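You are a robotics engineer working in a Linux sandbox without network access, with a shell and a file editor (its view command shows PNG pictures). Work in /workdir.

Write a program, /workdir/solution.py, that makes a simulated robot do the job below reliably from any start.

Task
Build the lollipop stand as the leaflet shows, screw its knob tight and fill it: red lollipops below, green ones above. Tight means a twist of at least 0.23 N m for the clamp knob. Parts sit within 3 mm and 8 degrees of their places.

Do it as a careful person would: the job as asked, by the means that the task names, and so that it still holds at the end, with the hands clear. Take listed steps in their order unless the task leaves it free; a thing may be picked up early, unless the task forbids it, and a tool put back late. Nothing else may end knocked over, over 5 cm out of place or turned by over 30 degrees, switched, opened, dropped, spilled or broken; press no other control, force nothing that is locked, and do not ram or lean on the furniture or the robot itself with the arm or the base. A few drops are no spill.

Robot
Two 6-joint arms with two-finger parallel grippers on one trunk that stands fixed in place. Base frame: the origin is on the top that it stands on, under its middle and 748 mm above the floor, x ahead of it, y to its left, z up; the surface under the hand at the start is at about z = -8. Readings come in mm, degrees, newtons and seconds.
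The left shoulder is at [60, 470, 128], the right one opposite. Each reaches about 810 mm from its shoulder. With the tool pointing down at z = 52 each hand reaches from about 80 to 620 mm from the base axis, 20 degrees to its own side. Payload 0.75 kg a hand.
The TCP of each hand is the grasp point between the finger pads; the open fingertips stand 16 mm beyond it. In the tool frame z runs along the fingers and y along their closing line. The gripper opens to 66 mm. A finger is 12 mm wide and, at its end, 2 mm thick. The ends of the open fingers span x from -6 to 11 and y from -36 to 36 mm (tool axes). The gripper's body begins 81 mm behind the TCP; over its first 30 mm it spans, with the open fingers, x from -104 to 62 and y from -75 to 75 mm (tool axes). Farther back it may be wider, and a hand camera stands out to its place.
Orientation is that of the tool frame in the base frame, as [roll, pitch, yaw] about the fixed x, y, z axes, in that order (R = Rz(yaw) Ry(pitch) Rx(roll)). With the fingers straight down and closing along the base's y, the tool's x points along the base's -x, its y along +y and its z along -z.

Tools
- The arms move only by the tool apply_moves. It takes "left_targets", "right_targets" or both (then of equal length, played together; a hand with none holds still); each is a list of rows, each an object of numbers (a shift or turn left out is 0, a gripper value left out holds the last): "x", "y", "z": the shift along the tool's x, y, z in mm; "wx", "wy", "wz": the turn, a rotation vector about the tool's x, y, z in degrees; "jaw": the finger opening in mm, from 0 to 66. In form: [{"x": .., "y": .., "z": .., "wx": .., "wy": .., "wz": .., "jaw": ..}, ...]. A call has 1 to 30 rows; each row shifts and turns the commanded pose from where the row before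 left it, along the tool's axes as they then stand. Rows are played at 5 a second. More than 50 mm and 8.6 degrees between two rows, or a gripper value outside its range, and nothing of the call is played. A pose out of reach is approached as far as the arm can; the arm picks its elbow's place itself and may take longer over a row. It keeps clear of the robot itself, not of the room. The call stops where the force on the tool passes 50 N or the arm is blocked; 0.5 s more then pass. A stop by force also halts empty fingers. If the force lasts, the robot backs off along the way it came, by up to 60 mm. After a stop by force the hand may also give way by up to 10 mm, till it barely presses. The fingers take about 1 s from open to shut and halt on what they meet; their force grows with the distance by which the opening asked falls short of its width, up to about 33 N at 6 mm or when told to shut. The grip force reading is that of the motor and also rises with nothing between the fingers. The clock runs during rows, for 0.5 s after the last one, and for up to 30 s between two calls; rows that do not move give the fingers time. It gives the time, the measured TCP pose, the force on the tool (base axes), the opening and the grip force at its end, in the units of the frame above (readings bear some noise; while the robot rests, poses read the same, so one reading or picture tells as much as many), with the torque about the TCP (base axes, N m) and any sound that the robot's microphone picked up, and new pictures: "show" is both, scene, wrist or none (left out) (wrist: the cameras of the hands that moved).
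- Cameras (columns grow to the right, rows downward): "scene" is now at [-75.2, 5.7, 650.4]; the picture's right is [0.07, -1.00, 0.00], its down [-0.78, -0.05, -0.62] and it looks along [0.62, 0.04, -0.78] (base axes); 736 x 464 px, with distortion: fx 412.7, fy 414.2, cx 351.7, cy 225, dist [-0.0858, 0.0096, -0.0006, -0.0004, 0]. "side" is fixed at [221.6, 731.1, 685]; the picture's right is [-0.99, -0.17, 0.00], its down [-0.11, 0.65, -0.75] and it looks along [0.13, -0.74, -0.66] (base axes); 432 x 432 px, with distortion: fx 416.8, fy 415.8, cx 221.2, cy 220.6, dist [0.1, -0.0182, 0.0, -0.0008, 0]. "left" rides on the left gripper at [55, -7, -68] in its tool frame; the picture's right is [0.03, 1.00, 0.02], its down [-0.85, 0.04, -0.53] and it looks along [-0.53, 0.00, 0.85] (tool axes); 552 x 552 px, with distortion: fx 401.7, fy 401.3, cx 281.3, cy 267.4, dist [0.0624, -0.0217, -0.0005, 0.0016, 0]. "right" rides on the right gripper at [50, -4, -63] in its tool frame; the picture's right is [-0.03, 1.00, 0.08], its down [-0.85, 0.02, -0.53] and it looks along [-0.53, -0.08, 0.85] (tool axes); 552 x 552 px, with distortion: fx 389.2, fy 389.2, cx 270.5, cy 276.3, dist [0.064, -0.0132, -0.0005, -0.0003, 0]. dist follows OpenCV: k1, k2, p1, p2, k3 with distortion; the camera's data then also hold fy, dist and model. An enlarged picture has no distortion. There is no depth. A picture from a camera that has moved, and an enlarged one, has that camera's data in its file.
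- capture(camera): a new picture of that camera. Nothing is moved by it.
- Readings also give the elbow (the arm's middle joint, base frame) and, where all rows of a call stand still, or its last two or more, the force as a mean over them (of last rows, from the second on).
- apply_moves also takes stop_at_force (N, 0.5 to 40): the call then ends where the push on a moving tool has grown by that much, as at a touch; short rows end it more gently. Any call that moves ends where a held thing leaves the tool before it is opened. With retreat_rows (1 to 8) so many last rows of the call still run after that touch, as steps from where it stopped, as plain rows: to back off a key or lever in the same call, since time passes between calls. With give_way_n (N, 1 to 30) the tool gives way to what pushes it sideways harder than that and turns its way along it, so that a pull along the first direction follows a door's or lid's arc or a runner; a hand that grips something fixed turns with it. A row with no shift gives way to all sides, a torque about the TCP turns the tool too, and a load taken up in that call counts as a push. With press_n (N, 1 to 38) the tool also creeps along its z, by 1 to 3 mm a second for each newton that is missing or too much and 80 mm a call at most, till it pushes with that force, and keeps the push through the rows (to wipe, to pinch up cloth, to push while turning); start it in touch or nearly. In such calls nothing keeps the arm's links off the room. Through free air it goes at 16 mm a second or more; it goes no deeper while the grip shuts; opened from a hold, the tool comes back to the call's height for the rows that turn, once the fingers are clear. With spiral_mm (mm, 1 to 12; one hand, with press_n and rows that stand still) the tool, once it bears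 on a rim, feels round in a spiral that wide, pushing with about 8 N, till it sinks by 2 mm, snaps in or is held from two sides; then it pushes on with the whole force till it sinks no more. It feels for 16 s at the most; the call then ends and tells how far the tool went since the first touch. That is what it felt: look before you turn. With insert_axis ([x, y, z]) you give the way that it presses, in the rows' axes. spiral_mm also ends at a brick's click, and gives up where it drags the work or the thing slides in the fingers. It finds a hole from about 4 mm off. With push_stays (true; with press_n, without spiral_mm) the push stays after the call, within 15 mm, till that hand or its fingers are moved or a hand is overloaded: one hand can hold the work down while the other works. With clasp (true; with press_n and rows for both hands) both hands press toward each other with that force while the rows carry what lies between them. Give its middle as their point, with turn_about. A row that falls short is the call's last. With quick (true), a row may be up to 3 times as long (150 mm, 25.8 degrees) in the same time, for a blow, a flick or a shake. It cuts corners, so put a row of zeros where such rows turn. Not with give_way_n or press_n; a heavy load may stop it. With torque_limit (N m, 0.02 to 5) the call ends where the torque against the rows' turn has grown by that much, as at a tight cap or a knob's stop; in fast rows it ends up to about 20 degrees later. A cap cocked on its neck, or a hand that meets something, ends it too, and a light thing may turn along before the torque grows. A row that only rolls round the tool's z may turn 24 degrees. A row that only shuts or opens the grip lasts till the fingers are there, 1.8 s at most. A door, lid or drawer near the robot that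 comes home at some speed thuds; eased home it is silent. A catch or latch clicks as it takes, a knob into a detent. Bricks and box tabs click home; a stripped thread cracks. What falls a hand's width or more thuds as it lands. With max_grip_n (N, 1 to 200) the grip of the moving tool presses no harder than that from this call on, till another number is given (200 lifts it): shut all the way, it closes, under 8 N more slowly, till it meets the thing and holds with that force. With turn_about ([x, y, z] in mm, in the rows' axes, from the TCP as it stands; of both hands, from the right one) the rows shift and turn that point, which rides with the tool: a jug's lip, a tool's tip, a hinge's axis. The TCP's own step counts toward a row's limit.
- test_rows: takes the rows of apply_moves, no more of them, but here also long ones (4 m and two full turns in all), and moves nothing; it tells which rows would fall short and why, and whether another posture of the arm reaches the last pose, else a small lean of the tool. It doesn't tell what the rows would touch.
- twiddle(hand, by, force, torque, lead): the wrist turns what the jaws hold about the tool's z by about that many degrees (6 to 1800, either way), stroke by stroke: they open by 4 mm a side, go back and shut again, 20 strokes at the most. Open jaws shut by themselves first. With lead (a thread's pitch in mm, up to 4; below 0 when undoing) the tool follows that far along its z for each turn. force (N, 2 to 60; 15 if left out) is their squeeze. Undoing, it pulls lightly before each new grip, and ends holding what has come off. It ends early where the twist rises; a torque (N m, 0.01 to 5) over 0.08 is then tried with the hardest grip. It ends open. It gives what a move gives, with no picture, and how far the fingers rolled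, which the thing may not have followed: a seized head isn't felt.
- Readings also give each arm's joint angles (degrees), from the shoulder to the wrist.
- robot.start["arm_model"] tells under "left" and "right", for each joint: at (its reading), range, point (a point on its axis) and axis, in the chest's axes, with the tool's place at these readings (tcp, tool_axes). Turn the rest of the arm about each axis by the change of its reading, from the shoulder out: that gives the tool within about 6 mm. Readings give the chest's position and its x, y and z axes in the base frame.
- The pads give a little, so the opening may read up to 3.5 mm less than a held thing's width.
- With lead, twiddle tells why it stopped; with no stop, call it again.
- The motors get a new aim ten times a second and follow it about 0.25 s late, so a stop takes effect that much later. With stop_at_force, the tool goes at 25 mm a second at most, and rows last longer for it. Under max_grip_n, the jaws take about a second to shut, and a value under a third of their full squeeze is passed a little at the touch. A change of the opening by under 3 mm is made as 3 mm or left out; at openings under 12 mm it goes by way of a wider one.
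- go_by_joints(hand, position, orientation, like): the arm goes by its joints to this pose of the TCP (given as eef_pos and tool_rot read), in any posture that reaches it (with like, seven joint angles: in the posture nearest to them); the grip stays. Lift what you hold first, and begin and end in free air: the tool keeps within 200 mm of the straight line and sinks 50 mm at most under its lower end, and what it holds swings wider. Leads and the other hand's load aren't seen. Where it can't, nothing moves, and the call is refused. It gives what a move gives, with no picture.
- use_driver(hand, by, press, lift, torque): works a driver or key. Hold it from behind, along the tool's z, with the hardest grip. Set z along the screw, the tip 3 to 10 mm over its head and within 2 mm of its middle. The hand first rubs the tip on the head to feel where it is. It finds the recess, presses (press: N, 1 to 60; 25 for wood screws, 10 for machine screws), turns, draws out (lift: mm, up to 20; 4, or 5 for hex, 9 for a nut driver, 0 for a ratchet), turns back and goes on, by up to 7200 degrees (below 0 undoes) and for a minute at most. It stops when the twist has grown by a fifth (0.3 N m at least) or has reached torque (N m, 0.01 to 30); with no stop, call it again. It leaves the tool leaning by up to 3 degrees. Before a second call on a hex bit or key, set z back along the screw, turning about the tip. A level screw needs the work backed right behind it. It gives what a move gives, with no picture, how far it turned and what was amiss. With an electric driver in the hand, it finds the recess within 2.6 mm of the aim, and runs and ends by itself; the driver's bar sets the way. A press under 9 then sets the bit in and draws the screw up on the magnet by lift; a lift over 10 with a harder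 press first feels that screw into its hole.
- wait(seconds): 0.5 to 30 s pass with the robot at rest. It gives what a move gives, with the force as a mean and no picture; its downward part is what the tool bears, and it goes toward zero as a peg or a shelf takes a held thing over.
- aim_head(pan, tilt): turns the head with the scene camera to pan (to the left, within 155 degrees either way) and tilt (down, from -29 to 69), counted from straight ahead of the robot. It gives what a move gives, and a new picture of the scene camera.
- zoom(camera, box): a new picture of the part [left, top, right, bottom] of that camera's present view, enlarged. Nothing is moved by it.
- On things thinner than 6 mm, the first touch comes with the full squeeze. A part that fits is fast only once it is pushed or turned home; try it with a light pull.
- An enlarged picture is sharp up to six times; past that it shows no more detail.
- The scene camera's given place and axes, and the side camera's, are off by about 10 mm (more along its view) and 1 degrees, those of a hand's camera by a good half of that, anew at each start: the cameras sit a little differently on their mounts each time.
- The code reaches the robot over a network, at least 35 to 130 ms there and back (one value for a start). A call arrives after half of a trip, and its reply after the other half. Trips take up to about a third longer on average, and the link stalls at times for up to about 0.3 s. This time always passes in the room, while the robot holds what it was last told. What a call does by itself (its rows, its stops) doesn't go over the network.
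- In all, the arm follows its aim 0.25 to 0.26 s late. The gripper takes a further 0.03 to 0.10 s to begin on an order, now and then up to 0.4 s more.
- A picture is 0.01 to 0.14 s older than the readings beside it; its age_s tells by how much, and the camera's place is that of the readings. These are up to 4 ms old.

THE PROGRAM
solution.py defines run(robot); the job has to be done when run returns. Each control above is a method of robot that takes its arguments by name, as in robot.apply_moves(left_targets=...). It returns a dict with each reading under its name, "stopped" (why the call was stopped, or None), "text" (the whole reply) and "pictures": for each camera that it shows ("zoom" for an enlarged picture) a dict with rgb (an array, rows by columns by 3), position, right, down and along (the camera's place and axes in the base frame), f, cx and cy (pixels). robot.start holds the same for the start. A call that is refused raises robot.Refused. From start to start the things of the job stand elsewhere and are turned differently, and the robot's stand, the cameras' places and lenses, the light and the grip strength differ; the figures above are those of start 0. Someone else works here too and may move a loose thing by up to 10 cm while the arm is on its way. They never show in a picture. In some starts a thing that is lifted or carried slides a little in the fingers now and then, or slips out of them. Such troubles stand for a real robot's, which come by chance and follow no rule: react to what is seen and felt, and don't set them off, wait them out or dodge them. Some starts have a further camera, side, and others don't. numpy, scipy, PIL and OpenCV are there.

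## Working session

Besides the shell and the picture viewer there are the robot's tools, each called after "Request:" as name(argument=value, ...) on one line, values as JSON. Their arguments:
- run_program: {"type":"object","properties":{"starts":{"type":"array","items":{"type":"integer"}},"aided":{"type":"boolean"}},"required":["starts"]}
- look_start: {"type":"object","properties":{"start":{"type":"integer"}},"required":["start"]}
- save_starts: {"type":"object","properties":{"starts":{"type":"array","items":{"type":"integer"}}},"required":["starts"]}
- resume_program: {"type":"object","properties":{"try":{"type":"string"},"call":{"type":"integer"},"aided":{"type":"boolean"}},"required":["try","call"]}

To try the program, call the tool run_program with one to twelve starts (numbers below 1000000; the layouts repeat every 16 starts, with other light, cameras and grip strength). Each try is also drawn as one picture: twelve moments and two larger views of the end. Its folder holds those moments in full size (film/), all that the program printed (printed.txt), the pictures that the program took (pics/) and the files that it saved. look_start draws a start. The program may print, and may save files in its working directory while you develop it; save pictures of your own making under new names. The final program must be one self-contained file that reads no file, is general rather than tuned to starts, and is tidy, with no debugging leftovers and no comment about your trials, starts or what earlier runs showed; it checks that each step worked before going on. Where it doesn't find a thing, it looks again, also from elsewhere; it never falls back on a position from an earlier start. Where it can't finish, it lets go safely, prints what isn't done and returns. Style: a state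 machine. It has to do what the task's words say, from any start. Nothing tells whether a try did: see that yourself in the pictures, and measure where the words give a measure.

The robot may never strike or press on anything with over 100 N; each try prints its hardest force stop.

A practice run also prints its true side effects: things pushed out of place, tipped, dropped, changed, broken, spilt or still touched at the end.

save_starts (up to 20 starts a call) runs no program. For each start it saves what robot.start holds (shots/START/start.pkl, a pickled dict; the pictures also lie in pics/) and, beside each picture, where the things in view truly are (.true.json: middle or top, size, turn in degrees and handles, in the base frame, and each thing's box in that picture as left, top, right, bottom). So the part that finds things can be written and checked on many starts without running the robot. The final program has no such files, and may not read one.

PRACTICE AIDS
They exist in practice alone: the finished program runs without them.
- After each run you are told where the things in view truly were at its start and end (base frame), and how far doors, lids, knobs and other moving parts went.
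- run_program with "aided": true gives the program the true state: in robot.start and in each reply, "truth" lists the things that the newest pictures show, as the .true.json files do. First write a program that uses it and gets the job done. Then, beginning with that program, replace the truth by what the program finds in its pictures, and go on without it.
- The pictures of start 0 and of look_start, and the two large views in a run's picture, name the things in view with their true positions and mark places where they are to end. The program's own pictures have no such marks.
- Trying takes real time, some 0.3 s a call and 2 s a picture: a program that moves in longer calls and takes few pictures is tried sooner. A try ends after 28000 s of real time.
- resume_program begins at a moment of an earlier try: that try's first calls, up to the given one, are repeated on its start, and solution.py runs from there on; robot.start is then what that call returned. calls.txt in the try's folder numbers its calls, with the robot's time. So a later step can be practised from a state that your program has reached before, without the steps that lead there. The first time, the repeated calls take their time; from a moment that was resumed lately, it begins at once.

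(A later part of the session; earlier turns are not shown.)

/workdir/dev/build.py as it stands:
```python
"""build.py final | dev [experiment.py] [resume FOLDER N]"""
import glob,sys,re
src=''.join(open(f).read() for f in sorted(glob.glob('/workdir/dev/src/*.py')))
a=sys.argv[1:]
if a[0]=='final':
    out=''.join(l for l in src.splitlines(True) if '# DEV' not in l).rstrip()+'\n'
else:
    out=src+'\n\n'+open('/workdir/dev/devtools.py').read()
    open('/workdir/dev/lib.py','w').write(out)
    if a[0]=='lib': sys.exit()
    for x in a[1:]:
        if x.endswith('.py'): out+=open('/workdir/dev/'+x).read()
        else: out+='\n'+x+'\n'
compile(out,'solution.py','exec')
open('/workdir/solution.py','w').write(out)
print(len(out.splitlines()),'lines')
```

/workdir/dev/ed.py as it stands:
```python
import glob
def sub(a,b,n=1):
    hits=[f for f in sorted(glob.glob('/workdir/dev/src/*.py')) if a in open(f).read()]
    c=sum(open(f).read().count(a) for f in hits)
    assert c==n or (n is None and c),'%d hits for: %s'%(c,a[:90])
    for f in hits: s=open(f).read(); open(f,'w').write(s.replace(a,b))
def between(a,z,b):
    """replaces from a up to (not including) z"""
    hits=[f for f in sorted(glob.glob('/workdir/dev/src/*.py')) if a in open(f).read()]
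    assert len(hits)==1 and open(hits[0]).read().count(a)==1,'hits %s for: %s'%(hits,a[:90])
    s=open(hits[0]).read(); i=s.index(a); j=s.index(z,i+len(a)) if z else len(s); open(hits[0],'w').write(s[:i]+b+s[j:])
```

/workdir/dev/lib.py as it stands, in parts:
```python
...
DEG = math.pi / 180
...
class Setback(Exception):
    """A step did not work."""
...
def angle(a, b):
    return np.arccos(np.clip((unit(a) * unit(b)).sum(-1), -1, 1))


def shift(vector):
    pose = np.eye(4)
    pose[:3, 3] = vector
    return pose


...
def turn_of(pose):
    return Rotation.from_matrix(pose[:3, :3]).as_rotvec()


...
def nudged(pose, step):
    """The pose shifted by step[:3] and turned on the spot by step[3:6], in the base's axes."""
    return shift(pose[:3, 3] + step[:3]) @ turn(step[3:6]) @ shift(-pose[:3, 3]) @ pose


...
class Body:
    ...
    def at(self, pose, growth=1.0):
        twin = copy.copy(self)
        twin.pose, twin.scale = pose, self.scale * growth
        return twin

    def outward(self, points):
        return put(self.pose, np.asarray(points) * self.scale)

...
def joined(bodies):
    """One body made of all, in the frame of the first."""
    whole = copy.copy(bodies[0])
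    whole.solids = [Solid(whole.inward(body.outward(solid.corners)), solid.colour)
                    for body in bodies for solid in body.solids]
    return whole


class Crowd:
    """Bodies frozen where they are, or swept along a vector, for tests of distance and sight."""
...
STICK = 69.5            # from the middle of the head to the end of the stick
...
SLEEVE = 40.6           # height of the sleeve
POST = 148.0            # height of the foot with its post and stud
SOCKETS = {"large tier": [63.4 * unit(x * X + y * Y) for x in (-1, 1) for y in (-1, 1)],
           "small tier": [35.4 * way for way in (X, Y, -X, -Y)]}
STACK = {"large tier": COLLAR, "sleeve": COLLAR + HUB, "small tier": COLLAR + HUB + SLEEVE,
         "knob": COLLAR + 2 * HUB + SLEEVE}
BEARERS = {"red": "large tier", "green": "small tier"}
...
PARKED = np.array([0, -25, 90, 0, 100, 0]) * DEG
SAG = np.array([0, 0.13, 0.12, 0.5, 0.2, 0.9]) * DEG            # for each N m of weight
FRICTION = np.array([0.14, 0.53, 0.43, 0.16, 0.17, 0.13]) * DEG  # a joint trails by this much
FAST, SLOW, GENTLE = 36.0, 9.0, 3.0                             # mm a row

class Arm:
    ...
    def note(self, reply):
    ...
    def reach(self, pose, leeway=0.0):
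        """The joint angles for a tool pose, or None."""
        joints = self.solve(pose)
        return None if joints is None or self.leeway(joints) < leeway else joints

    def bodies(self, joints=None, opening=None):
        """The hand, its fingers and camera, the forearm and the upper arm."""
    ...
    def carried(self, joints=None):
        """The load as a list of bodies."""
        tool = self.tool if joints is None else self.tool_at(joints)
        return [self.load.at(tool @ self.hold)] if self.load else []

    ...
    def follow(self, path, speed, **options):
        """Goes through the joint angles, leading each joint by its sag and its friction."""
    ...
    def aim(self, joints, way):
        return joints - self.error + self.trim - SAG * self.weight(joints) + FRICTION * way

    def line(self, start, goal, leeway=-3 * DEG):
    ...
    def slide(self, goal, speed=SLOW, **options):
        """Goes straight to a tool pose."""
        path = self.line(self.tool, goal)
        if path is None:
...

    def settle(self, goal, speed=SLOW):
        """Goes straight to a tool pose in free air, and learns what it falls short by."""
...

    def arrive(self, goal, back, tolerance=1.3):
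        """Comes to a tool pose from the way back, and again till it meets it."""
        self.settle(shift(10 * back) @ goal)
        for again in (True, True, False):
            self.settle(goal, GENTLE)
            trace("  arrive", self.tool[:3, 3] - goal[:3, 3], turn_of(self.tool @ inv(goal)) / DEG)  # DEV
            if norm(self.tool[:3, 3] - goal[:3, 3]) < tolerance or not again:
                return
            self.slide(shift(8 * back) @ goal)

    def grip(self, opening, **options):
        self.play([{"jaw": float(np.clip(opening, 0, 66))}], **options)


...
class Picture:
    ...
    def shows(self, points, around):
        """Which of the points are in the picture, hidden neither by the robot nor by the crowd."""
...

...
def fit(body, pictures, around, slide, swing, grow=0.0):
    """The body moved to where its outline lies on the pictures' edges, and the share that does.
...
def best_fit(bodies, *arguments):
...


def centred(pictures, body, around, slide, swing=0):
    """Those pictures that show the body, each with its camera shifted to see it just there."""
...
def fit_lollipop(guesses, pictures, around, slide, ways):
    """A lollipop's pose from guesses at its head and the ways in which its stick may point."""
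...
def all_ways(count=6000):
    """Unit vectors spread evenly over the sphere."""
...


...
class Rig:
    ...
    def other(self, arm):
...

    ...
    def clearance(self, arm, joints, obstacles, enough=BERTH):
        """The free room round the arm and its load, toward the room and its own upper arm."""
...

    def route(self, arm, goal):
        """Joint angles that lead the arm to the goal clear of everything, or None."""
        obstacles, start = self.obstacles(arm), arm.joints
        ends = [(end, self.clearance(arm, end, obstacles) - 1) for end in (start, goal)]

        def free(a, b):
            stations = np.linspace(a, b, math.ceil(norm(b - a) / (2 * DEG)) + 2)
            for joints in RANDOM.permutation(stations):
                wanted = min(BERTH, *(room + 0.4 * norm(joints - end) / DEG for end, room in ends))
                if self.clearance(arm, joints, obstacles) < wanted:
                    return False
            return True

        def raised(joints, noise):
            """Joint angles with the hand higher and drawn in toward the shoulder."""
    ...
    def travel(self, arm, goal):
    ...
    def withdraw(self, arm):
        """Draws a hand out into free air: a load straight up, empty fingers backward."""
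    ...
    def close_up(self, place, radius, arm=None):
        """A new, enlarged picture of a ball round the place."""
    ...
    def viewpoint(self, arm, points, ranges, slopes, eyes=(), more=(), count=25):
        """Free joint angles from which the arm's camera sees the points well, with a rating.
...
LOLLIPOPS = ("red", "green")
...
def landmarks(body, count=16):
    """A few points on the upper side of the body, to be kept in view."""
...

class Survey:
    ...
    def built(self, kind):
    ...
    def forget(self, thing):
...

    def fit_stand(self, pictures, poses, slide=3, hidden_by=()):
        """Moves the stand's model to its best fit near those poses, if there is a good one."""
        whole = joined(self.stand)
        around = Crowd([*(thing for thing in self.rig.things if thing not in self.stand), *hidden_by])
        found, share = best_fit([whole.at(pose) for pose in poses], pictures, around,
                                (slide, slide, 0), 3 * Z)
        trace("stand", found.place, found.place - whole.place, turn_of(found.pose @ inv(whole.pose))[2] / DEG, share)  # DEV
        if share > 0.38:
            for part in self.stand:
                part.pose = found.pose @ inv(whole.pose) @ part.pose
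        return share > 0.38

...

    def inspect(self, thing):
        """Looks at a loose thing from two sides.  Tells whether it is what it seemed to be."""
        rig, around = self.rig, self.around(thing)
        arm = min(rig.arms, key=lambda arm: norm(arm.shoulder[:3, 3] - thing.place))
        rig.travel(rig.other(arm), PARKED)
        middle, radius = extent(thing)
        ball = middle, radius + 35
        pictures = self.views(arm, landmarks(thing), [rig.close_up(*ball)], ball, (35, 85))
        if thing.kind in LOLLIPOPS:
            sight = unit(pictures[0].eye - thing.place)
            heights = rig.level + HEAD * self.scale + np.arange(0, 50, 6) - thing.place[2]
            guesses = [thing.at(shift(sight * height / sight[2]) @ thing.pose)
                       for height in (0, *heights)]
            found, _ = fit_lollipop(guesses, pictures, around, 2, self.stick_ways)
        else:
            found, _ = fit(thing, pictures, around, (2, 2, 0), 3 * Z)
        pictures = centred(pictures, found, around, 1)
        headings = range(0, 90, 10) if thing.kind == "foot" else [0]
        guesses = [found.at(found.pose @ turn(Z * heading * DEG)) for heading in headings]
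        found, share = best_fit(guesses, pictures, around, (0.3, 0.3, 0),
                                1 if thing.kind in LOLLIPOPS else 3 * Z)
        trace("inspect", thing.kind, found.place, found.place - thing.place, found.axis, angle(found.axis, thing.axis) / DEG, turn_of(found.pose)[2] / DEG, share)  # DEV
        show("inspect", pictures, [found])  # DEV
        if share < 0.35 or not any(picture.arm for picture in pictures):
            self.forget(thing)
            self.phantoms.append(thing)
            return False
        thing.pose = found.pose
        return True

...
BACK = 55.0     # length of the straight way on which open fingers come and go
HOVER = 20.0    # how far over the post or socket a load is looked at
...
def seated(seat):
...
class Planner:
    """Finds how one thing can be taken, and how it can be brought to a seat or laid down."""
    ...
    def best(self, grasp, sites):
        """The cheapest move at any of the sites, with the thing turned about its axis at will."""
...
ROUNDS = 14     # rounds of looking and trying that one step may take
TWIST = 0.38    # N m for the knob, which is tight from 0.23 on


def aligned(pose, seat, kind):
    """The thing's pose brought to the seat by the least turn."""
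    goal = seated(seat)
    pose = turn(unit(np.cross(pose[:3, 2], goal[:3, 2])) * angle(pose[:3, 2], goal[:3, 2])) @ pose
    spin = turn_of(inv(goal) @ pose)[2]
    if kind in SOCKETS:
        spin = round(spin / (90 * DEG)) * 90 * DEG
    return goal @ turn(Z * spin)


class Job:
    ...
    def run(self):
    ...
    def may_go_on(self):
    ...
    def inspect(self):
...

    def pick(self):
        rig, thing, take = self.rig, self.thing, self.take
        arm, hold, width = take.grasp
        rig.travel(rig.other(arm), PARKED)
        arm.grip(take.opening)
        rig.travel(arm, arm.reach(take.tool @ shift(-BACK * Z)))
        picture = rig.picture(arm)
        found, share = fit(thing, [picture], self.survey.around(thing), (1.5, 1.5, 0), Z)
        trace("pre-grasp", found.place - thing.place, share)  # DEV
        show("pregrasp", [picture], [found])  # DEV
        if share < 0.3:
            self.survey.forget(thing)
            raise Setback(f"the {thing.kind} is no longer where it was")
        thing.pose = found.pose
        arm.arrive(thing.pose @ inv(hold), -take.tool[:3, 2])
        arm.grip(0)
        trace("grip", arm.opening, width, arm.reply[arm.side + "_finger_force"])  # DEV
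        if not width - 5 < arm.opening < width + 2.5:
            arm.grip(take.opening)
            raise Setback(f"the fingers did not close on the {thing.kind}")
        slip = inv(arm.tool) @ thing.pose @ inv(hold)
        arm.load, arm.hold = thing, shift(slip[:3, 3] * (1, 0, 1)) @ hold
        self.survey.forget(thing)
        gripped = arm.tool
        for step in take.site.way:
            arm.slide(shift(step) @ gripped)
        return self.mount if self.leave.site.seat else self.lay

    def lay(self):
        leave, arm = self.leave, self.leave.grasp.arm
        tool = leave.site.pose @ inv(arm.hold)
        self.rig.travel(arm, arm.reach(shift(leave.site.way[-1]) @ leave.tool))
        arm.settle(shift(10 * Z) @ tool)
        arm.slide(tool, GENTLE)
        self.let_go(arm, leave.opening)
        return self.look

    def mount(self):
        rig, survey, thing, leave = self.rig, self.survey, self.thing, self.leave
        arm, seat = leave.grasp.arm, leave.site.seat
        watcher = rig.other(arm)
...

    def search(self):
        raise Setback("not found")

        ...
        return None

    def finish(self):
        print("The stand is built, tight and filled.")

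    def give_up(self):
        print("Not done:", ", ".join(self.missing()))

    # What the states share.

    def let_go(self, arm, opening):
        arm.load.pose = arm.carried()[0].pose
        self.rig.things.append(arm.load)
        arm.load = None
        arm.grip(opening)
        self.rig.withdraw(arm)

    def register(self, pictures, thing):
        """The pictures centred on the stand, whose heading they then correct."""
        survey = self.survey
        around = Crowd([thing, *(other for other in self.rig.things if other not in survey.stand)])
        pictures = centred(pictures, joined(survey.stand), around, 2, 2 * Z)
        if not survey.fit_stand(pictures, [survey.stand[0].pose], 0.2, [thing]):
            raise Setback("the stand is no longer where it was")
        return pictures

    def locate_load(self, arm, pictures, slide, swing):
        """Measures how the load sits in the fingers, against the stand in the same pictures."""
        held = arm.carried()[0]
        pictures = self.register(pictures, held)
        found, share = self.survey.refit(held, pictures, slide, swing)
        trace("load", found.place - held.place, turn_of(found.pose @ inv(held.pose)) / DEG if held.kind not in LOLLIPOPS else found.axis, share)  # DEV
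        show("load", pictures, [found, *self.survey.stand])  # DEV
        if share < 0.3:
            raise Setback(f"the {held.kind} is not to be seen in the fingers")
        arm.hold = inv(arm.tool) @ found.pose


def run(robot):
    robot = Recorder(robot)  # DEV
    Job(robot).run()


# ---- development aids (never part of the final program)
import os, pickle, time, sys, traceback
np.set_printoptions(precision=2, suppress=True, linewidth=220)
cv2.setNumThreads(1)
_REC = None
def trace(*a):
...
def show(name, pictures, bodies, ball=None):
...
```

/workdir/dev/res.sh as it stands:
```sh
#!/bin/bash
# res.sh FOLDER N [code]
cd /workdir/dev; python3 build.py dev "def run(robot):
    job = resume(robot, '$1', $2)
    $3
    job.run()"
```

```bash
cd /workdir/dev; export OMP_NUM_THREADS=1; cat > /tmp/e.py <<'E'
import sys; sys.path.insert(0,'/workdir/dev')
from ed import *
between('SAG = ','FAST, SLOW','''SAG = np.array([0, 0.145, 0.11, 0.53, 0.16, 1.0]) * DEG     # for each N m of weight
DRAG = np.array([0, 0.085, 0.062, 0.05, 0.06, 0]) * DEG     # by friction, for each N m
PLAY = 0.14 * DEG                                           # by friction, with no weight
''')
sub("3.0                             # mm a row","3.0                         # mm a row")
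sub('''        return joints - self.error + self.trim - SAG * self.weight(joints) + FRICTION * way
''','''        """What the motors must aim at for the joints to get there, each going its way."""
        weight = self.weight(joints)
        return joints - self.error + self.trim - SAG * weight + (PLAY + DRAG * abs(weight)) * way
''')
between('    def arrive(','    def grip(','''    def arrive(self, goal, back, tolerance):
        """Comes to a tool pose from the way back, and again till it meets it."""
        self.settle(shift(10 * back) @ goal)
        for again in (True, True, True, False):
            self.settle(goal, GENTLE)
            miss = self.tool[:3, 3] - goal[:3, 3]
            trace("  arrive", miss, turn_of(self.tool @ inv(goal)) / DEG)  # DEV
            if norm(miss - 0.5 * (miss @ back) * back) < tolerance or not again:
                return
            self.slide(shift(8 * back) @ goal)

''')
sub('''        ends = [(end, self.clearance(arm, end, obstacles) - 1) for end in (start, goal)]
''','''        ends = [(end, self.clearance(arm, end, obstacles) - 1) for end in (start, goal)]
        if ends[1][1] < -2:
            return None
''')
between('    def fit_stand(','    def inspect(self, thing)','''    def frame(self, *hidden_by):
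        """The foot and the tiers on it as one body, and the crowd of all that may hide it."""
        parts = [part for part in self.stand if part.kind in ("foot", *SOCKETS)]
        return joined(parts), Crowd([*hidden_by, *(set(self.rig.things) - set(parts))])

    def fit_stand(self, pictures, poses, slide=3, hidden_by=()):
        """Moves the stand's model to its best fit near those poses, if there is a good one."""
        frame, around = self.frame(*hidden_by)
        found, share = best_fit([frame.at(pose) for pose in poses], pictures, around,
                                (slide, slide, 0), 3 * Z)
        trace("stand", found.place - frame.place, turn_of(found.pose @ inv(frame.pose))[2] / DEG, share)  # DEV
        if share < 0.35:
            return False
        for part in self.stand:
            part.pose = found.pose @ inv(frame.pose) @ part.pose
        for colour, kind in BEARERS.items():
            for tier in self.built(kind):
                found, _ = fit(tier, pictures, self.around(tier), 0, 3 * Z)
                for part in (*self.built(colour), tier):
                    part.pose = found.pose @ inv(tier.pose) @ part.pose
        return True

    def on_stand(self, pictures, thing):
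        """The pictures centred on the stand, whose heading they then correct."""
        pictures = centred(pictures, *self.frame(thing), 2, 2 * Z)
        if not self.fit_stand(pictures, [self.stand[0].pose], 0.2, [thing]):
            raise Setback("the stand is no longer where it was")
        return pictures

    def views(self, arm, points, pictures, ball, slopes, more=()):
        """The pictures, with more from the arm's camera till two views cross at the points."""
        around, middle = self.around(), points.mean(0)
        for _ in range(2):
            eyes = [seen.eye for seen in pictures if seen.shows(points, around).mean() > 0.55]
            if any(math.sin(angle(a - middle, b - middle)) > 0.6
                   for a, b in itertools.combinations(eyes, 2)):
                break
            rating, joints = self.rig.viewpoint(arm, points, (170, 300), slopes, eyes, more)
            trace("view", arm.side, len(eyes), rating)  # DEV
            if rating < 0.5:
                _, joints = self.rig.viewpoint(arm, points, (170, 480), (10, 85), eyes, more, 60)
            if joints is None:
                raise Setback(f"the {arm.side} hand finds no place to look from")
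            self.rig.travel(arm, joints)
            pictures = pictures + [self.rig.close_up(*ball, arm)]
        return pictures

    def refit(self, thing, pictures):
        """The thing fitted anew, and the share that fits.  A stick may have swung far."""
        around = self.around(thing)
        near = fit(thing, pictures, around, 2.5, 2.5)
        if thing.kind in LOLLIPOPS:
            ways = all_ways()[angle(all_ways(), -thing.axis) < 60 * DEG]
            far = fit_lollipop([thing], pictures, around, 3, lambda head: ways)
        else:
            far = fit(thing, pictures, around, 5, 8)
        return far if far[1] > near[1] + 0.04 else near

''')
between('    def pick(self):','    def search(self):','''    def pick(self):
        rig, thing, take = self.rig, self.thing, self.take
        arm, hold, width = take.grasp
        rig.travel(rig.other(arm), PARKED)
        arm.grip(take.opening)
        rig.travel(arm, arm.reach(take.tool @ shift(-BACK * Z)))
        picture = rig.picture(arm)
        found, share = fit(thing.at(take.site.pose), [picture], self.survey.around(thing),
                           (1.5, 1.5, 0), 0)
        trace("pre-grasp", found.place - thing.place, share)  # DEV
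        show("pregrasp", [picture], [found])  # DEV
        if share < 0.3:
            self.survey.forget(thing)
            raise Setback(f"the {thing.kind} is no longer where it was")
        arm.arrive(found.pose @ inv(hold), -take.tool[:3, 2], 1.0)
        arm.grip(0, max_grip_n=SQUEEZE if thing.kind in LOLLIPOPS else 200)
        trace("grip", arm.opening, width, arm.reply[arm.side + "_finger_force"])  # DEV
        if not width - 5 < arm.opening < width + 2.5:
            arm.grip(take.opening)
            raise Setback(f"the fingers did not close on the {thing.kind}")
        miss = (inv(arm.tool) @ found.pose @ inv(hold))[:3, 3]
        arm.load, arm.hold = thing, shift(miss * (1, 0, 1)) @ hold
        self.survey.forget(thing)
        gripped = arm.tool
        for step in take.site.way:
            arm.slide(shift(step) @ gripped)
        return self.aim if self.leave.site.seat else self.lay

    def lay(self):
        leave, arm = self.leave, self.arm
        tool = leave.site.pose @ inv(arm.hold)
        self.rig.travel(arm, arm.reach(shift(leave.site.way[-1]) @ leave.tool))
        arm.settle(shift(10 * Z) @ tool)
        arm.slide(tool, GENTLE)
        self.let_go()
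        return self.look

    def aim(self):
        """Holds the load over its seat, and measures from two sides how it sits in the fingers."""
        rig, arm, leave = self.rig, self.arm, self.leave
        rig.travel(arm, arm.reach(shift(leave.site.way[-1]) @ leave.tool))
        arm.hold = inv(arm.tool) @ self.measured(arm.carried()[0]).pose
        if norm(turn_of(self.seated_tool() @ inv(leave.tool))) < 7 * DEG:
            return self.insert
        rig.travel(rig.other(arm), PARKED)
        planner = Planner(rig, self.thing, self.seats)
        leave = planner.best(leave.grasp._replace(hold=arm.hold), planner.goals)
        if leave is None or self.thing.kind == "knob" or not self.may_go_on():
            raise Setback(f"the {self.thing.kind} has turned too far in the fingers")
        self.leave = leave
        return self.aim

    def insert(self):
        """Lowers the load to its seat, and checks that it is there before it is let go."""
        arm, seat = self.arm, self.leave.site.seat
        for _ in range(3):
            arm.arrive(shift((seat.depth + 5) * Z) @ self.seated_tool(), Z, 0.7)
            held = arm.carried()[0]
            pictures = self.survey.on_stand(self.glance(), held)
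            found, share = fit(held, pictures, self.survey.around(), 0.7, 0.5)
            trace("glance", found.place - held.place, turn_of(found.pose @ inv(held.pose)) / DEG, share, "off", off_seat(found, seat))  # DEV
            if share < 0.35:
                return self.again("has slid in the fingers")
            arm.hold = inv(arm.tool) @ found.pose
            if norm(off_seat(found, seat)[:2]) < 0.8:
                break
        tool = self.seated_tool()
        rest = THREAD * self.thing.scale if self.thing.kind == "knob" else 0
        for height in np.linspace(seat.depth, rest - 2, math.ceil(seat.depth / 10) + 1)[1:]:
            goal = shift(height * Z) @ tool
            arm.slide(goal, GENTLE)
            trace("down", height, arm.tool[:3, 3] - goal[:3, 3], turn_of(arm.tool @ inv(tool)) / DEG, arm.reply[arm.side + "_force"], arm.opening)  # DEV
            if not self.work_in(goal, 3.5 + max(rest - height, 0)):
                break
        found = self.measured(arm.carried()[0])
        arm.hold = inv(arm.tool) @ found.pose
        miss = off_seat(found, seat)
        trace("seated", miss, found.axis)  # DEV
        if norm(miss[:2]) > 4 or miss[2] > rest + 4:
            return self.again("did not go home")
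        return self.tighten if self.thing.kind == "knob" else self.release

    def release(self):
        """Lets go of the load, and checks that it stays in its seat."""
        thing, seat = self.thing, self.leave.site.seat
        self.let_go()
        found = self.measured(thing)
        thing.pose = found.pose
        trace("mounted", off_seat(thing, seat), thing.axis)  # DEV
        if norm(off_seat(thing, seat)) > 4 or angle(thing.axis, Z) > 9 * DEG:
            raise Setback(f"the {thing.kind} does not sit in its place")
        if thing.kind in STACK:
            thing.pose = aligned(thing.pose, seat, thing.kind)
        self.survey.stand.append(thing)
        return self.look

    def tighten(self):
        arm = self.arm
        for k in range(5):
            z = arm.tool[2, 3]
            arm.note(self.robot.twiddle(hand=arm.side, by=360, force=15, torque=0.35, lead=1.5))
            arm.command = None
            print([l for l in arm.reply["text"].splitlines() if not l.startswith(("left_", "right_", "chest", "head"))], arm.reply["stopped"], arm.tool[2, 3] - z)
            self.glance()
            print([(t["centre"], t["yaw"], t["tilt"]) for t in self.robot.last["truth"] if "knob" in t["name"] or "small" in t["name"]])

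''')
between('    # What the states share.','def run(robot)','''    # What the states share.

    @property
    def arm(self):
        return self.leave.grasp.arm

    def seated_tool(self):
        """The tool's pose that brings the load to its seat, as it is held now."""
        hold = self.arm.hold
        return aligned(self.leave.tool @ hold, self.leave.site.seat, self.thing.kind) @ inv(hold)

    def scene(self):
        """The middle and the radius of a ball round the stand and a load over it."""
        foot = self.survey.stand[0]
        return foot.outward(105 * Z), 125 * foot.scale

    def glance(self):
        """Pictures of the stand by the head and by the free hand, from where that is."""
        return [self.rig.close_up(*self.scene(), arm) for arm in (None, self.rig.other(self.arm))]

    def measured(self, thing):
        """The thing at its seat or over it, fitted from two sides against the stand."""
        survey, arm, leave, seat = self.survey, self.arm, self.leave, self.leave.site.seat
        mouth = lower_end(thing.at(seated(seat))) + (seat.depth + 2) * Z
        points = np.vstack([np.linspace(mouth, mouth + 36 * Z, 14),
                            mouth + 12 * np.array([X, Y, -X, -Y]), landmarks(seat.bearer, 6)])
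        ghosts = arm.bodies(arm.reach(leave.tool))[2:]
        ghosts += arm.bodies(arm.reach(leave.tool @ shift(-BACK * Z)))[2:]
        pictures = survey.views(self.rig.other(arm), points, self.glance(), self.scene(),
                                (12, 45), ghosts)
        pictures = survey.on_stand(pictures, thing)
        found, share = survey.refit(thing, pictures)
        trace("measured", found.place - thing.place, turn_of(found.pose @ inv(thing.pose)) / DEG if thing.kind not in LOLLIPOPS else found.axis, len(pictures), share)  # DEV
        show("measured", pictures, [found, *survey.stand])  # DEV
        if share < 0.33:
            survey.forget(thing)
            raise Setback(f"the {thing.kind} is not to be seen at its seat")
        return found

    def work_in(self, goal, lag):
        """Where the load has stuck on its way down, stirs it lightly.  Tells whether it went."""
        arm = self.arm
        for radius in (1.5, 2.5):
            if arm.tool[2, 3] - goal[2, 3] < lag:
                break
            twist = 3 * radius * DEG if self.thing.kind in SOCKETS else 0
            load = goal @ arm.hold
            poses = [nudged(load, np.r_[radius * math.cos(phase), radius * math.sin(phase), 0,
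                                        0, 0, twist * math.sin(phase)]) @ inv(arm.hold)
                     for phase in np.arange(0, 361, 45) * DEG]
            path = [arm.reach(pose, -3 * DEG) for pose in (goal, *poses, goal)]
            arm.follow([joints for joints in path if joints is not None], GENTLE)
            trace("stirred", radius, arm.tool[:3, 3] - goal[:3, 3])  # DEV
        return arm.tool[2, 3] - goal[2, 3] < lag

    def again(self, why):
        """Lifts the load off its seat for another try."""
        print(f"The {self.thing.kind} {why}.")
        self.arm.slide(shift(self.leave.site.way[-1]) @ self.seated_tool())
        return self.aim if self.may_go_on() else self.give_up

    def let_go(self):
        arm = self.arm
        arm.load.pose = arm.carried()[0].pose
        self.rig.things.append(arm.load)
        arm.load = None
        arm.grip(self.leave.opening)
        self.rig.withdraw(arm)


''')
sub('''        self.arm.slide(shift(self.leave.site.way[-1]) @ self.seated_tool())
''','''        seat = self.leave.site.seat
        rise = seat.depth + HOVER - off_seat(self.arm.carried()[0], seat)[2]
        self.arm.slide(shift(rise * Z) @ self.arm.tool)
''')
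sub('''def aligned(pose''','''def lower_end(thing):
    return thing.outward(-STICK * Z) if thing.kind in LOLLIPOPS else thing.place


def off_seat(thing, seat):
    """How far the thing's lower end is from where it belongs."""
    return lower_end(thing) - lower_end(thing.at(seated(seat)))


def aligned(pose''')
sub("TWIST = 0.38 ","SQUEEZE = 12    # N for a lollipop, which a hard grip cracks\nTWIST = 0.38 ")
sub('''POST = 148.0 ''','''THREAD = 7.5            # how far the knob is screwed down
POST = 148.0 ''')
E
python3 /tmp/e.py; ./res.sh 013_start4 290
```

```text
1996 lines
```

Request:
resume_program(try="013_start4", call=290, aided=true)

```text
start 4: the program ran to its end; ended at 638 s after 41 calls; force stops 0; side effects: none; picture: runs/014_start4/film.png
truly, at the start (base frame, mm): large tier middle [117.0, 250.0, 11.0], turned -70.0 degrees; small tier middle [213.0, -91.0, 11.0], turned 152.0 degrees; spacer sleeve middle [438.0, -171.0, 18.0], turned -178.0 degrees; red lollipop middle [477.0, 284.0, 6.0], turned 153.0 degrees; green lollipop middle [421.0, 144.0, 10.0], turned 10.0 degrees; green lollipop middle [328.0, 277.0, 6.0], turned 33.0 degrees; red lollipop middle [476.0, 335.0, 6.0], turned 113.0 degrees; green lollipop middle [410.0, -13.0, 6.0], turned 151.0 degrees; red lollipop middle [473.0, -42.0, 6.0], turned 133.0 degrees; green lollipop middle [266.0, -251.0, 6.0], turned -66.0 degrees; red lollipop middle [459.0, -7.0, 6.0], turned -171.0 degrees; clamp knob middle [197.0, -290.0, 11.0], turned 77.0 degrees; lollipop stand foot middle [285.0, 59.0, 74.0], turned -79.0 degrees; lollipop holder middle [375.0, -149.0, 16.0], turned -92.0 degrees; leaflet middle [634.0, -51.0, 140.0], turned -83.0 degrees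; lollipop holder middle [417.0, 262.0, 19.0], turned -77.0 degrees
truly, at the end (base frame, mm): large tier middle [278.0, 57.0, 51.0], turned -16.0 degrees; small tier middle [279.0, 57.0, 120.0], turned 68.0 degrees; spacer sleeve middle [278.0, 58.0, 86.0], turned 58.0 degrees; red lollipop middle [477.0, 284.0, 6.0], turned 153.0 degrees; green lollipop middle [421.0, 144.0, 10.0], turned 10.0 degrees; green lollipop middle [328.0, 277.0, 6.0], turned 33.0 degrees; red lollipop middle [476.0, 335.0, 6.0], turned 113.0 degrees; green lollipop middle [410.0, -13.0, 6.0], turned 151.0 degrees; red lollipop middle [473.0, -42.0, 6.0], turned 133.0 degrees; green lollipop middle [266.0, -251.0, 6.0], turned -66.0 degrees; red lollipop middle [459.0, -7.0, 6.0], turned -171.0 degrees; clamp knob middle [279.0, 57.0, 152.0], turned -166.0 degrees; lollipop stand foot middle [279.0, 57.0, 74.0], turned -108.0 degrees; lollipop holder middle [375.0, -149.0, 16.0], turned -92.0 degrees; lollipop holder middle [417.0, 262.0, 19.0], turned -77.0 degrees; leaflet middle [634.0, -51.0, 140.0], turned -83.0 degrees
['t: 561.6', 'fingers rolled: 360.0', 'strokes: 5'] None -7.17193596461334
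[([285.0, 59.0, 120.0], 103.0, 0), ([285.0, 59.0, 153.0], 134.0, 0)]
['t: 628.0', 'stopped: the force on the tool changed by as much as was asked; the commanded pose is now the measured one', 'fingers rolled: 280.0', 'strokes: 3'] the force on the tool changed by as much as was asked; the commanded pose is now the measured one 30.34786159306475
[([279.0, 57.0, 120.0], 68.0, 0), ([279.0, 57.0, 152.0], -166.0, 0)]
['t: 633.3', 'fingers rolled: 0.0', 'strokes: 0', 'stopped: the jaws are shut, and hold nothing'] the jaws are shut, and hold nothing -0.5768759647070283
[([279.0, 57.0, 120.0], 68.0, 0), ([279.0, 57.0, 152.0], -166.0, 0)]
['t: 635.6', 'fingers rolled: 0.0', 'strokes: 0', 'stopped: the jaws are shut, and hold nothing'] the jaws are shut, and hold nothing 0.0
[([279.0, 57.0, 120.0], 68.0, 0), ([279.0, 57.0, 152.0], -166.0, 0)]
['t: 637.9', 'fingers rolled: 0.0', 'strokes: 0', 'stopped: the jaws are shut, and hold nothing'] the jaws are shut, and hold nothing 0.0
[([279.0, 57.0, 120.0], 68.0, 0), ([279.0, 57.0, 152.0], -166.0, 0)]
```

```bash
cd /workdir/runs/014_start4; cut -c1-200 trace.txt
```

```text
[290 t0 c1] STATE pick
[293 t448 c1] pre-grasp [-0.22 -0.06  0.  ] 0.68
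[295 t452 c1]   arrive [-0.85  1.4  -0.9 ] [ 0.24  0.36 -0.1 ]
[297 t456 c1]   arrive [ 0.44 -0.08  1.2 ] [-0.11 -0.2  -0.11]
[298 t457 c1] grip 29.70 30.40 33.00
[299 t459 c1] STATE aim
[303 t464 c1] view right 1 0.78
[305 t469 c2] stand [ 0.01 -0.    0.  ] 0.12 0.56
[305 t469 c2] measured [-0.08  1.58  1.23] [4.39 1.81 0.32] 2 0.58
[305 t469 c2] STATE insert
[307 t474 c2]   arrive [ 0.5  -0.15  0.19] [-0.16 -0.05 -0.21]
[309 t474 c2] stand [-0.01 -0.01  0.  ] 0.00 0.60
[309 t474 c2] glance [ 0.13  0.08 -0.12] [ 0.02  0.01 -0.  ] 0.38 off [ 0.65 -0.12 20.68]
[310 t477 c2] down 10.66 [-0.96 -0.35 -0.97] [-0.   -0.   -0.29] [-0.6, -0.4, 3.3] 29.70
[311 t478 c2] down 5.70 [-0.56 -0.25  2.88] [-0.05 -0.08  0.01] [-0.9, 1.8, 11.1] 29.70
[313 t478 c3] view right 1 0.64
[316 t487 c3] stand [-0.01 -0.03  0.  ] -0.34 0.55
[316 t487 c3] measured [-1.38 -0.1  -4.39] [-1.19 -3.9  -0.8 ] 3 0.48
[316 t487 c4] seated [-1.9  -0.34  4.19] [-0.07  0.02  1.  ]
[316 t487 c4] STATE tighten
```

```bash
cd /workdir/dev; wc -l src/*; cat src/00_head.py src/10_geometry.py src/20_shapes.py
```

```text
   29 src/00_head.py
  186 src/10_geometry.py
   92 src/20_shapes.py
  203 src/30_arm.py
  120 src/40_pictures.py
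  129 src/45_fit.py
  151 src/50_rig.py
  133 src/60_calibration.py
  338 src/70_survey.py
  183 src/80_planner.py
  311 src/90_job.py
 1875 total
"""Builds the lollipop stand, screws its knob tight and fills it with lollipops.

The robot first calibrates its joints and cameras on the lollipop heads.  It then keeps a
model of the table, in which every thing is a few convex solids.  The same solids are fitted
to the pictures, tell what hides what, and keep the arms clear.  The class Job at the end of
the file is the state machine.  Lengths are in mm, angles in radians, poses 4 x 4 matrices.
"""
import copy
import functools
import itertools
import math
from collections import Counter, namedtuple

import cv2
import numpy as np
from numpy.linalg import inv, norm
from scipy.optimize import nnls
from scipy.spatial import ConvexHull
from scipy.spatial.transform import Rotation

DEG = math.pi / 180
X, Y, Z = np.eye(3)
RANDOM = np.random.default_rng(0)


class Setback(Exception):
    """A step did not work."""


# ---------------------------------------------------------------------------- geometry

def unit(vectors):
    return vectors / (norm(vectors, axis=-1, keepdims=True) + 1e-12)


def angle(a, b):
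    return np.arccos(np.clip((unit(a) * unit(b)).sum(-1), -1, 1))


def shift(vector):
    pose = np.eye(4)
    pose[:3, 3] = vector
    return pose


def turn(vector):
    pose = np.eye(4)
    pose[:3, :3] = cv2.Rodrigues(np.array(vector, float))[0]
    return pose


def turn_of(pose):
    return Rotation.from_matrix(pose[:3, :3]).as_rotvec()


def put(pose, points):
    return points @ pose[:3, :3].T + pose[:3, 3]


def nudged(pose, step):
    """The pose shifted by step[:3] and turned on the spot by step[3:6], in the base's axes."""
    return shift(pose[:3, 3] + step[:3]) @ turn(step[3:6]) @ shift(-pose[:3, 3]) @ pose


def pointing(place, axis):
    """A pose at the place with its z along the axis and its y level."""
    return shift(place) @ turn(Z * math.atan2(axis[1], axis[0])) @ turn(Y * angle(axis, Z))


def best_step(score, spread, rounds=7, count=300):
    """Cross-entropy search round zero.  score(steps, blur) is sharp when blur reaches 0."""
    mean, root = np.zeros(len(spread)), np.eye(len(spread))
    for blur in np.linspace(1, 0, rounds):
        steps = mean + RANDOM.normal(size=(count, len(spread))) @ root.T
        steps[0] = mean
        best = steps[np.argsort(-score(steps * spread, blur))[:count // 12]]
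        mean = best.mean(0)
        root = np.linalg.cholesky(np.cov(best.T) + 0.15 * root @ root.T)
    return mean * spread


class Solid:
    """A convex piece.  One with a colour is looked for in pictures; margin is kept free."""

    def __init__(self, corners, colour=None, margin=0.0):
        hull = ConvexHull(corners)
        self.corners, self.colour, self.margin = hull.points[hull.vertices], colour, margin
        self.faces = np.unique(hull.equations.round(5), axis=0)
        self.middle = self.corners.mean(0)
        self.radius = norm(self.corners - self.middle, axis=1).max()
        marks = []
        for face, side in itertools.product(range(len(hull.simplices) if colour else 0), range(3)):
            other = hull.neighbors[face, side]
            normals = hull.equations[[face, other], :3]
            if other > face and normals[0] @ normals[1] < 0.99999:
                a, b = hull.points[np.delete(hull.simplices[face], side)]
                count = math.ceil(norm(b - a) / max(3, self.radius / 15))
                marks += [[a + (b - a) * (k + 0.5) / count, (b - a) / count, *normals]
                          for k in range(count)]
        self.marks = np.array(marks)

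    def outline(self, eye):
        """Points on the edges that show from the eye, with outward normals across the view."""
        points, runs, one, other = self.marks.transpose(1, 0, 2)
        sight = unit(eye - points)
        facing = [(sight * normals).sum(1) > 0 for normals in (one, other)]
        sharp = (one * other).sum(1) < 0.5
        normals = np.cross(runs, sight)
        keep = (facing[0] != facing[1]) | (facing[0] & sharp)
        keep &= norm(normals, axis=1) > 0.25 * norm(runs, axis=1)
        normals *= np.sign((normals * (points - self.middle)).sum(1, keepdims=True))
        return points[keep], unit(normals[keep]), (facing[0] != facing[1])[keep]

    def hides(self, eye, points, slack):
        """Which of the points lie behind or in the solid, grown by the slack."""
        height = self.faces[:, :3] @ eye + self.faces[:, 3] - slack
        rate = (points - eye) @ self.faces[:, :3].T + 1e-12
        meets = -height / rate
        enters = np.where(rate < 0, meets, 0).max(1, initial=0)
        return enters < np.where(rate > 0, meets, 1).min(1, initial=1)


def box(x, y, z, colour=None, margin=0.0):
    return Solid(list(itertools.product(x, y, z)), colour, margin)


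def lathe(profile, sides, colour=None, at=(0, 0), margin=0.0):
    """A solid of revolution from (radius, height) pairs; four sides make it square."""
    angles = (np.arange(sides) + 0.5) * 2 * math.pi / sides
    return Solid([(at[0] + r * math.cos(a), at[1] + r * math.sin(a), z)
                  for r, z in profile for a in angles], colour, margin)


class Body:
    """Solids that move as one, at a pose and enlarged by a scale."""

    def __init__(self, kind, pose, scale=1.0):
        self.kind, self.pose, self.scale, self.solids = kind, pose, scale, SHAPES[kind]

    @property
    def place(self):
        return self.pose[:3, 3]

    @property
    def axis(self):
        return self.pose[:3, 2]

    def at(self, pose, growth=1.0):
        twin = copy.copy(self)
        twin.pose, twin.scale = pose, self.scale * growth
        return twin

    def outward(self, points):
        return put(self.pose, np.asarray(points) * self.scale)

    def inward(self, points):
        return (points - self.place) @ self.pose[:3, :3] / self.scale


def joined(bodies):
    """One body made of all, in the frame of the first."""
    whole = copy.copy(bodies[0])
    whole.solids = [Solid(whole.inward(body.outward(solid.corners)), solid.colour)
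                    for body in bodies for solid in body.solids]
    return whole


class Crowd:
    """Bodies frozen where they are, or swept along a vector, for tests of distance and sight."""

    def __init__(self, bodies, sweep=None):
        self.pieces = [(body, solid) for body in bodies for solid in body.solids
                       if solid.colour != "hole"]
        self.corners = [body.outward(solid.corners) for body, solid in self.pieces]
        if sweep is not None:
            self.corners = [np.vstack([corners, corners + sweep]) for corners in self.corners]
        self.margins = np.array([solid.margin for _, solid in self.pieces])
        self.low = np.array([corners.min(0) for corners in self.corners]).reshape(-1, 3)
        self.high = np.array([corners.max(0) for corners in self.corners]).reshape(-1, 3)

    def gap(self, other, enough):
        """The least distance to the other crowd less the margins, up to enough."""
        margins = self.margins[:, None] + other.margins
        apart = np.maximum(self.low[:, None] - other.high, other.low - self.high[:, None])
        bounds = norm(np.maximum(apart, 0), axis=2) - margins
        for i, j in zip(*np.nonzero(bounds < enough)):
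            if bounds[i, j] < enough:
                enough = min(enough, distance(self.corners[i], other.corners[j]) - margins[i, j])
                if enough < -3:
                    break
        return enough

    def hides(self, eye, points, slack=-0.3):
        """Which of the points the eye cannot see."""
        hidden = np.zeros(len(points), bool)
        if not len(points):
            return hidden
        aim = points.mean(0) - eye
        middles = (self.low + self.high) / 2 - eye
        off = norm(middles - np.clip(middles @ aim / (aim @ aim), 0, 1)[:, None] * aim, axis=1)
        reach = norm(points - eye - aim, axis=1).max() + norm(self.high - self.low, axis=1) / 2
        for i in np.nonzero(off < reach + slack)[0]:
            body, solid = self.pieces[i]
            hidden |= solid.hides(body.inward(eye), body.inward(points), slack)
        return hidden


def distance(one, other):
    """The distance between the convex hulls of two sets of corners."""
    system = np.zeros((5, len(one) + len(other)))
    system[:3] = np.vstack([one - one[0], one[0] - other]).T
    system[3, :len(one)] = system[4, len(one):] = 1e4
    return nnls(system, np.array([0, 0, 0, 1e4, 1e4]), maxiter=1000)[1]


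# ------------------------------------------------------------------------------ shapes

HEAD = 12.0             # radius of a lollipop's head
STICK = 69.5            # from the middle of the head to the end of the stick
DISC = 4.3              # thickness of a tier's disc
HUB = 26.8              # height of a tier's hub, and of the knob
SOCKET = 25.5           # height of a socket's mouth over the tier's underside
COLLAR = 38.6           # height of the foot's collar, on which the large tier rests
SLEEVE = 40.6           # height of the sleeve
THREAD = 7.5            # how far the knob is screwed down
POST = 148.0            # height of the foot with its post and stud
SOCKETS = {"large tier": [63.4 * unit(x * X + y * Y) for x in (-1, 1) for y in (-1, 1)],
           "small tier": [35.4 * way for way in (X, Y, -X, -Y)]}
STACK = {"large tier": COLLAR, "sleeve": COLLAR + HUB, "small tier": COLLAR + HUB + SLEEVE,
         "knob": COLLAR + 2 * HUB + SLEEVE}
BEARERS = {"red": "large tier", "green": "small tier"}


def hole(radius, height, sides, at=(0, 0)):
    """The dark mouth of a hole, which shows in pictures but takes up no room."""
    return lathe([(radius, height - 0.05), (radius, height + 0.05)], sides, "hole", at)


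def tier_shape(kind, radius, colour):
    solids = [lathe([(radius, 0), (radius, DISC)], 48, colour),
              lathe([(15.1, DISC), (15.1, HUB)], 24, colour), hole(8.5, HUB, 4), hole(8.5, 0, 4)]
    for place in SOCKETS[kind]:
        solids += [lathe([(6.2, DISC), (6.2, SOCKET)], 14, colour, place),
                   hole(4.3, SOCKET, 10, place)]
    return solids


def lollipop_shape(colour):
    return [lathe([(4.7, 11.4), (10, 7), (HEAD, 0), (10.5, -6.2), (2.3, -15)], 14, colour),
            lathe([(2.3, -15), (5.4, -21)], 8, colour),
            lathe([(1.7, -STICK), (1.7, -21)], 10, "white")]


def head_shape(colour):
    arc = np.arange(12, 180, 26) * DEG
    return [lathe(1.02 * HEAD * np.c_[np.sin(arc), np.cos(arc)], 14, colour)]


def finger_shape(side):
    def section(z, xs, ys):
        return [(x, side * y, z) for x in xs for y in ys]
    knuckle = section(-25, (-23, 16), (2.5, 22))
    return [Solid(section(16, (-4.5, 6.5), (0, 2)) + knuckle, margin=0.8),
            Solid(knuckle + section(-50, (-31, 26), (4, 29)) + section(-72, (-25, 20), (6, 29)),
                  margin=1.5)]


SHAPES = {
    "foot": [lathe([(61.5, 0), (61.5, 9.5), (12.8, 21.5)], 48, "red"),
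             lathe([(12.8, 21.5), (12.8, COLLAR)], 20, "red"),
             lathe([(8.1, COLLAR), (8.1, 126), (4.6, 130.5)], 4, "metal"),
             lathe([(3.7, 130.5), (3.7, POST - 1)], 10, "metal")],
    "large tier": tier_shape("large tier", 75.0, "yellow"),
    "small tier": tier_shape("small tier", 45.0, "blue"),
    "sleeve": [lathe([(13.5, 0), (13.5, SLEEVE)], 24, "white"),
               hole(8.8, 0, 16), hole(8.8, SLEEVE, 16)],
    "knob": [lathe([(14.8, 0), (14.8, 21.7), (11.8, HUB)], 24, "black"), hole(4.2, 0, 10)],
    "red": lollipop_shape("red"),
    "green": lollipop_shape("green"),
    "red head": head_shape("red"),
    "green head": head_shape("green"),
    "holder": [box((-101, 101), (-21, 21), (0, 13), "wood")]
    + [lathe([(6.6, 13), (6.6, 35.7)], 12, "white", (x, 0)) for x in (-81, -27, 27, 81)],
    "leaflet": [Solid([(x, y, z) for y in (-210, 210) for x, z in ((0, 0), (96, 265), (193, 0))],
                      "white", margin=2)],
    "table": [box((-300, 1000), (-900, 900), (-50, 0))],
    "headroom": [box((-300, 1000), (-900, 900), (0, 190)), box((450, 1000), (-900, 900), (0, 350))],
    "room": [lathe([(56, -10), (56, 20)], 16),
             Solid([(x - z / 5, y, z) for x in (-32, 32) for y in (-32, 32) for z in (0, 600)], margin=5),
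             box((-200, -60), (-60, 60), (640, 760), margin=50),
             box((790, 900), (-900, 900), (0, 900)), box((-300, 900), (680, 900), (0, 900)),
             box((-300, 900), (-900, -680), (0, 900))],
    "mount": [box((-200, 108), (-115, 115), (-128, -108)),
              lathe([(75, -128), (75, -50), (55, 20)], 12, margin=3)],
    "upper arm": [box((-25, 25), (-50, 50), (0, 320), margin=10),
                  box((0, 85), (-50, 50), (275, 325), margin=10)],
    "forearm": [box((-28, 28), (-50, 50), (-25, 200), margin=10),
                lathe([(45, 200), (45, 320)], 8, margin=10)],
    "hand": [box((-35, 27), (-77, 77), (-100, -69), margin=3),
             box((-42, 35), (-35, 35), (-225, -100), margin=5),
             box((-118, -40), (-25, 38), (-140, -92), margin=4)],
    "camera": [box((-14, 14), (-14, 14), (-28, 0), margin=3)],
    "left finger": finger_shape(1),
    "right finger": finger_shape(-1),
}
```

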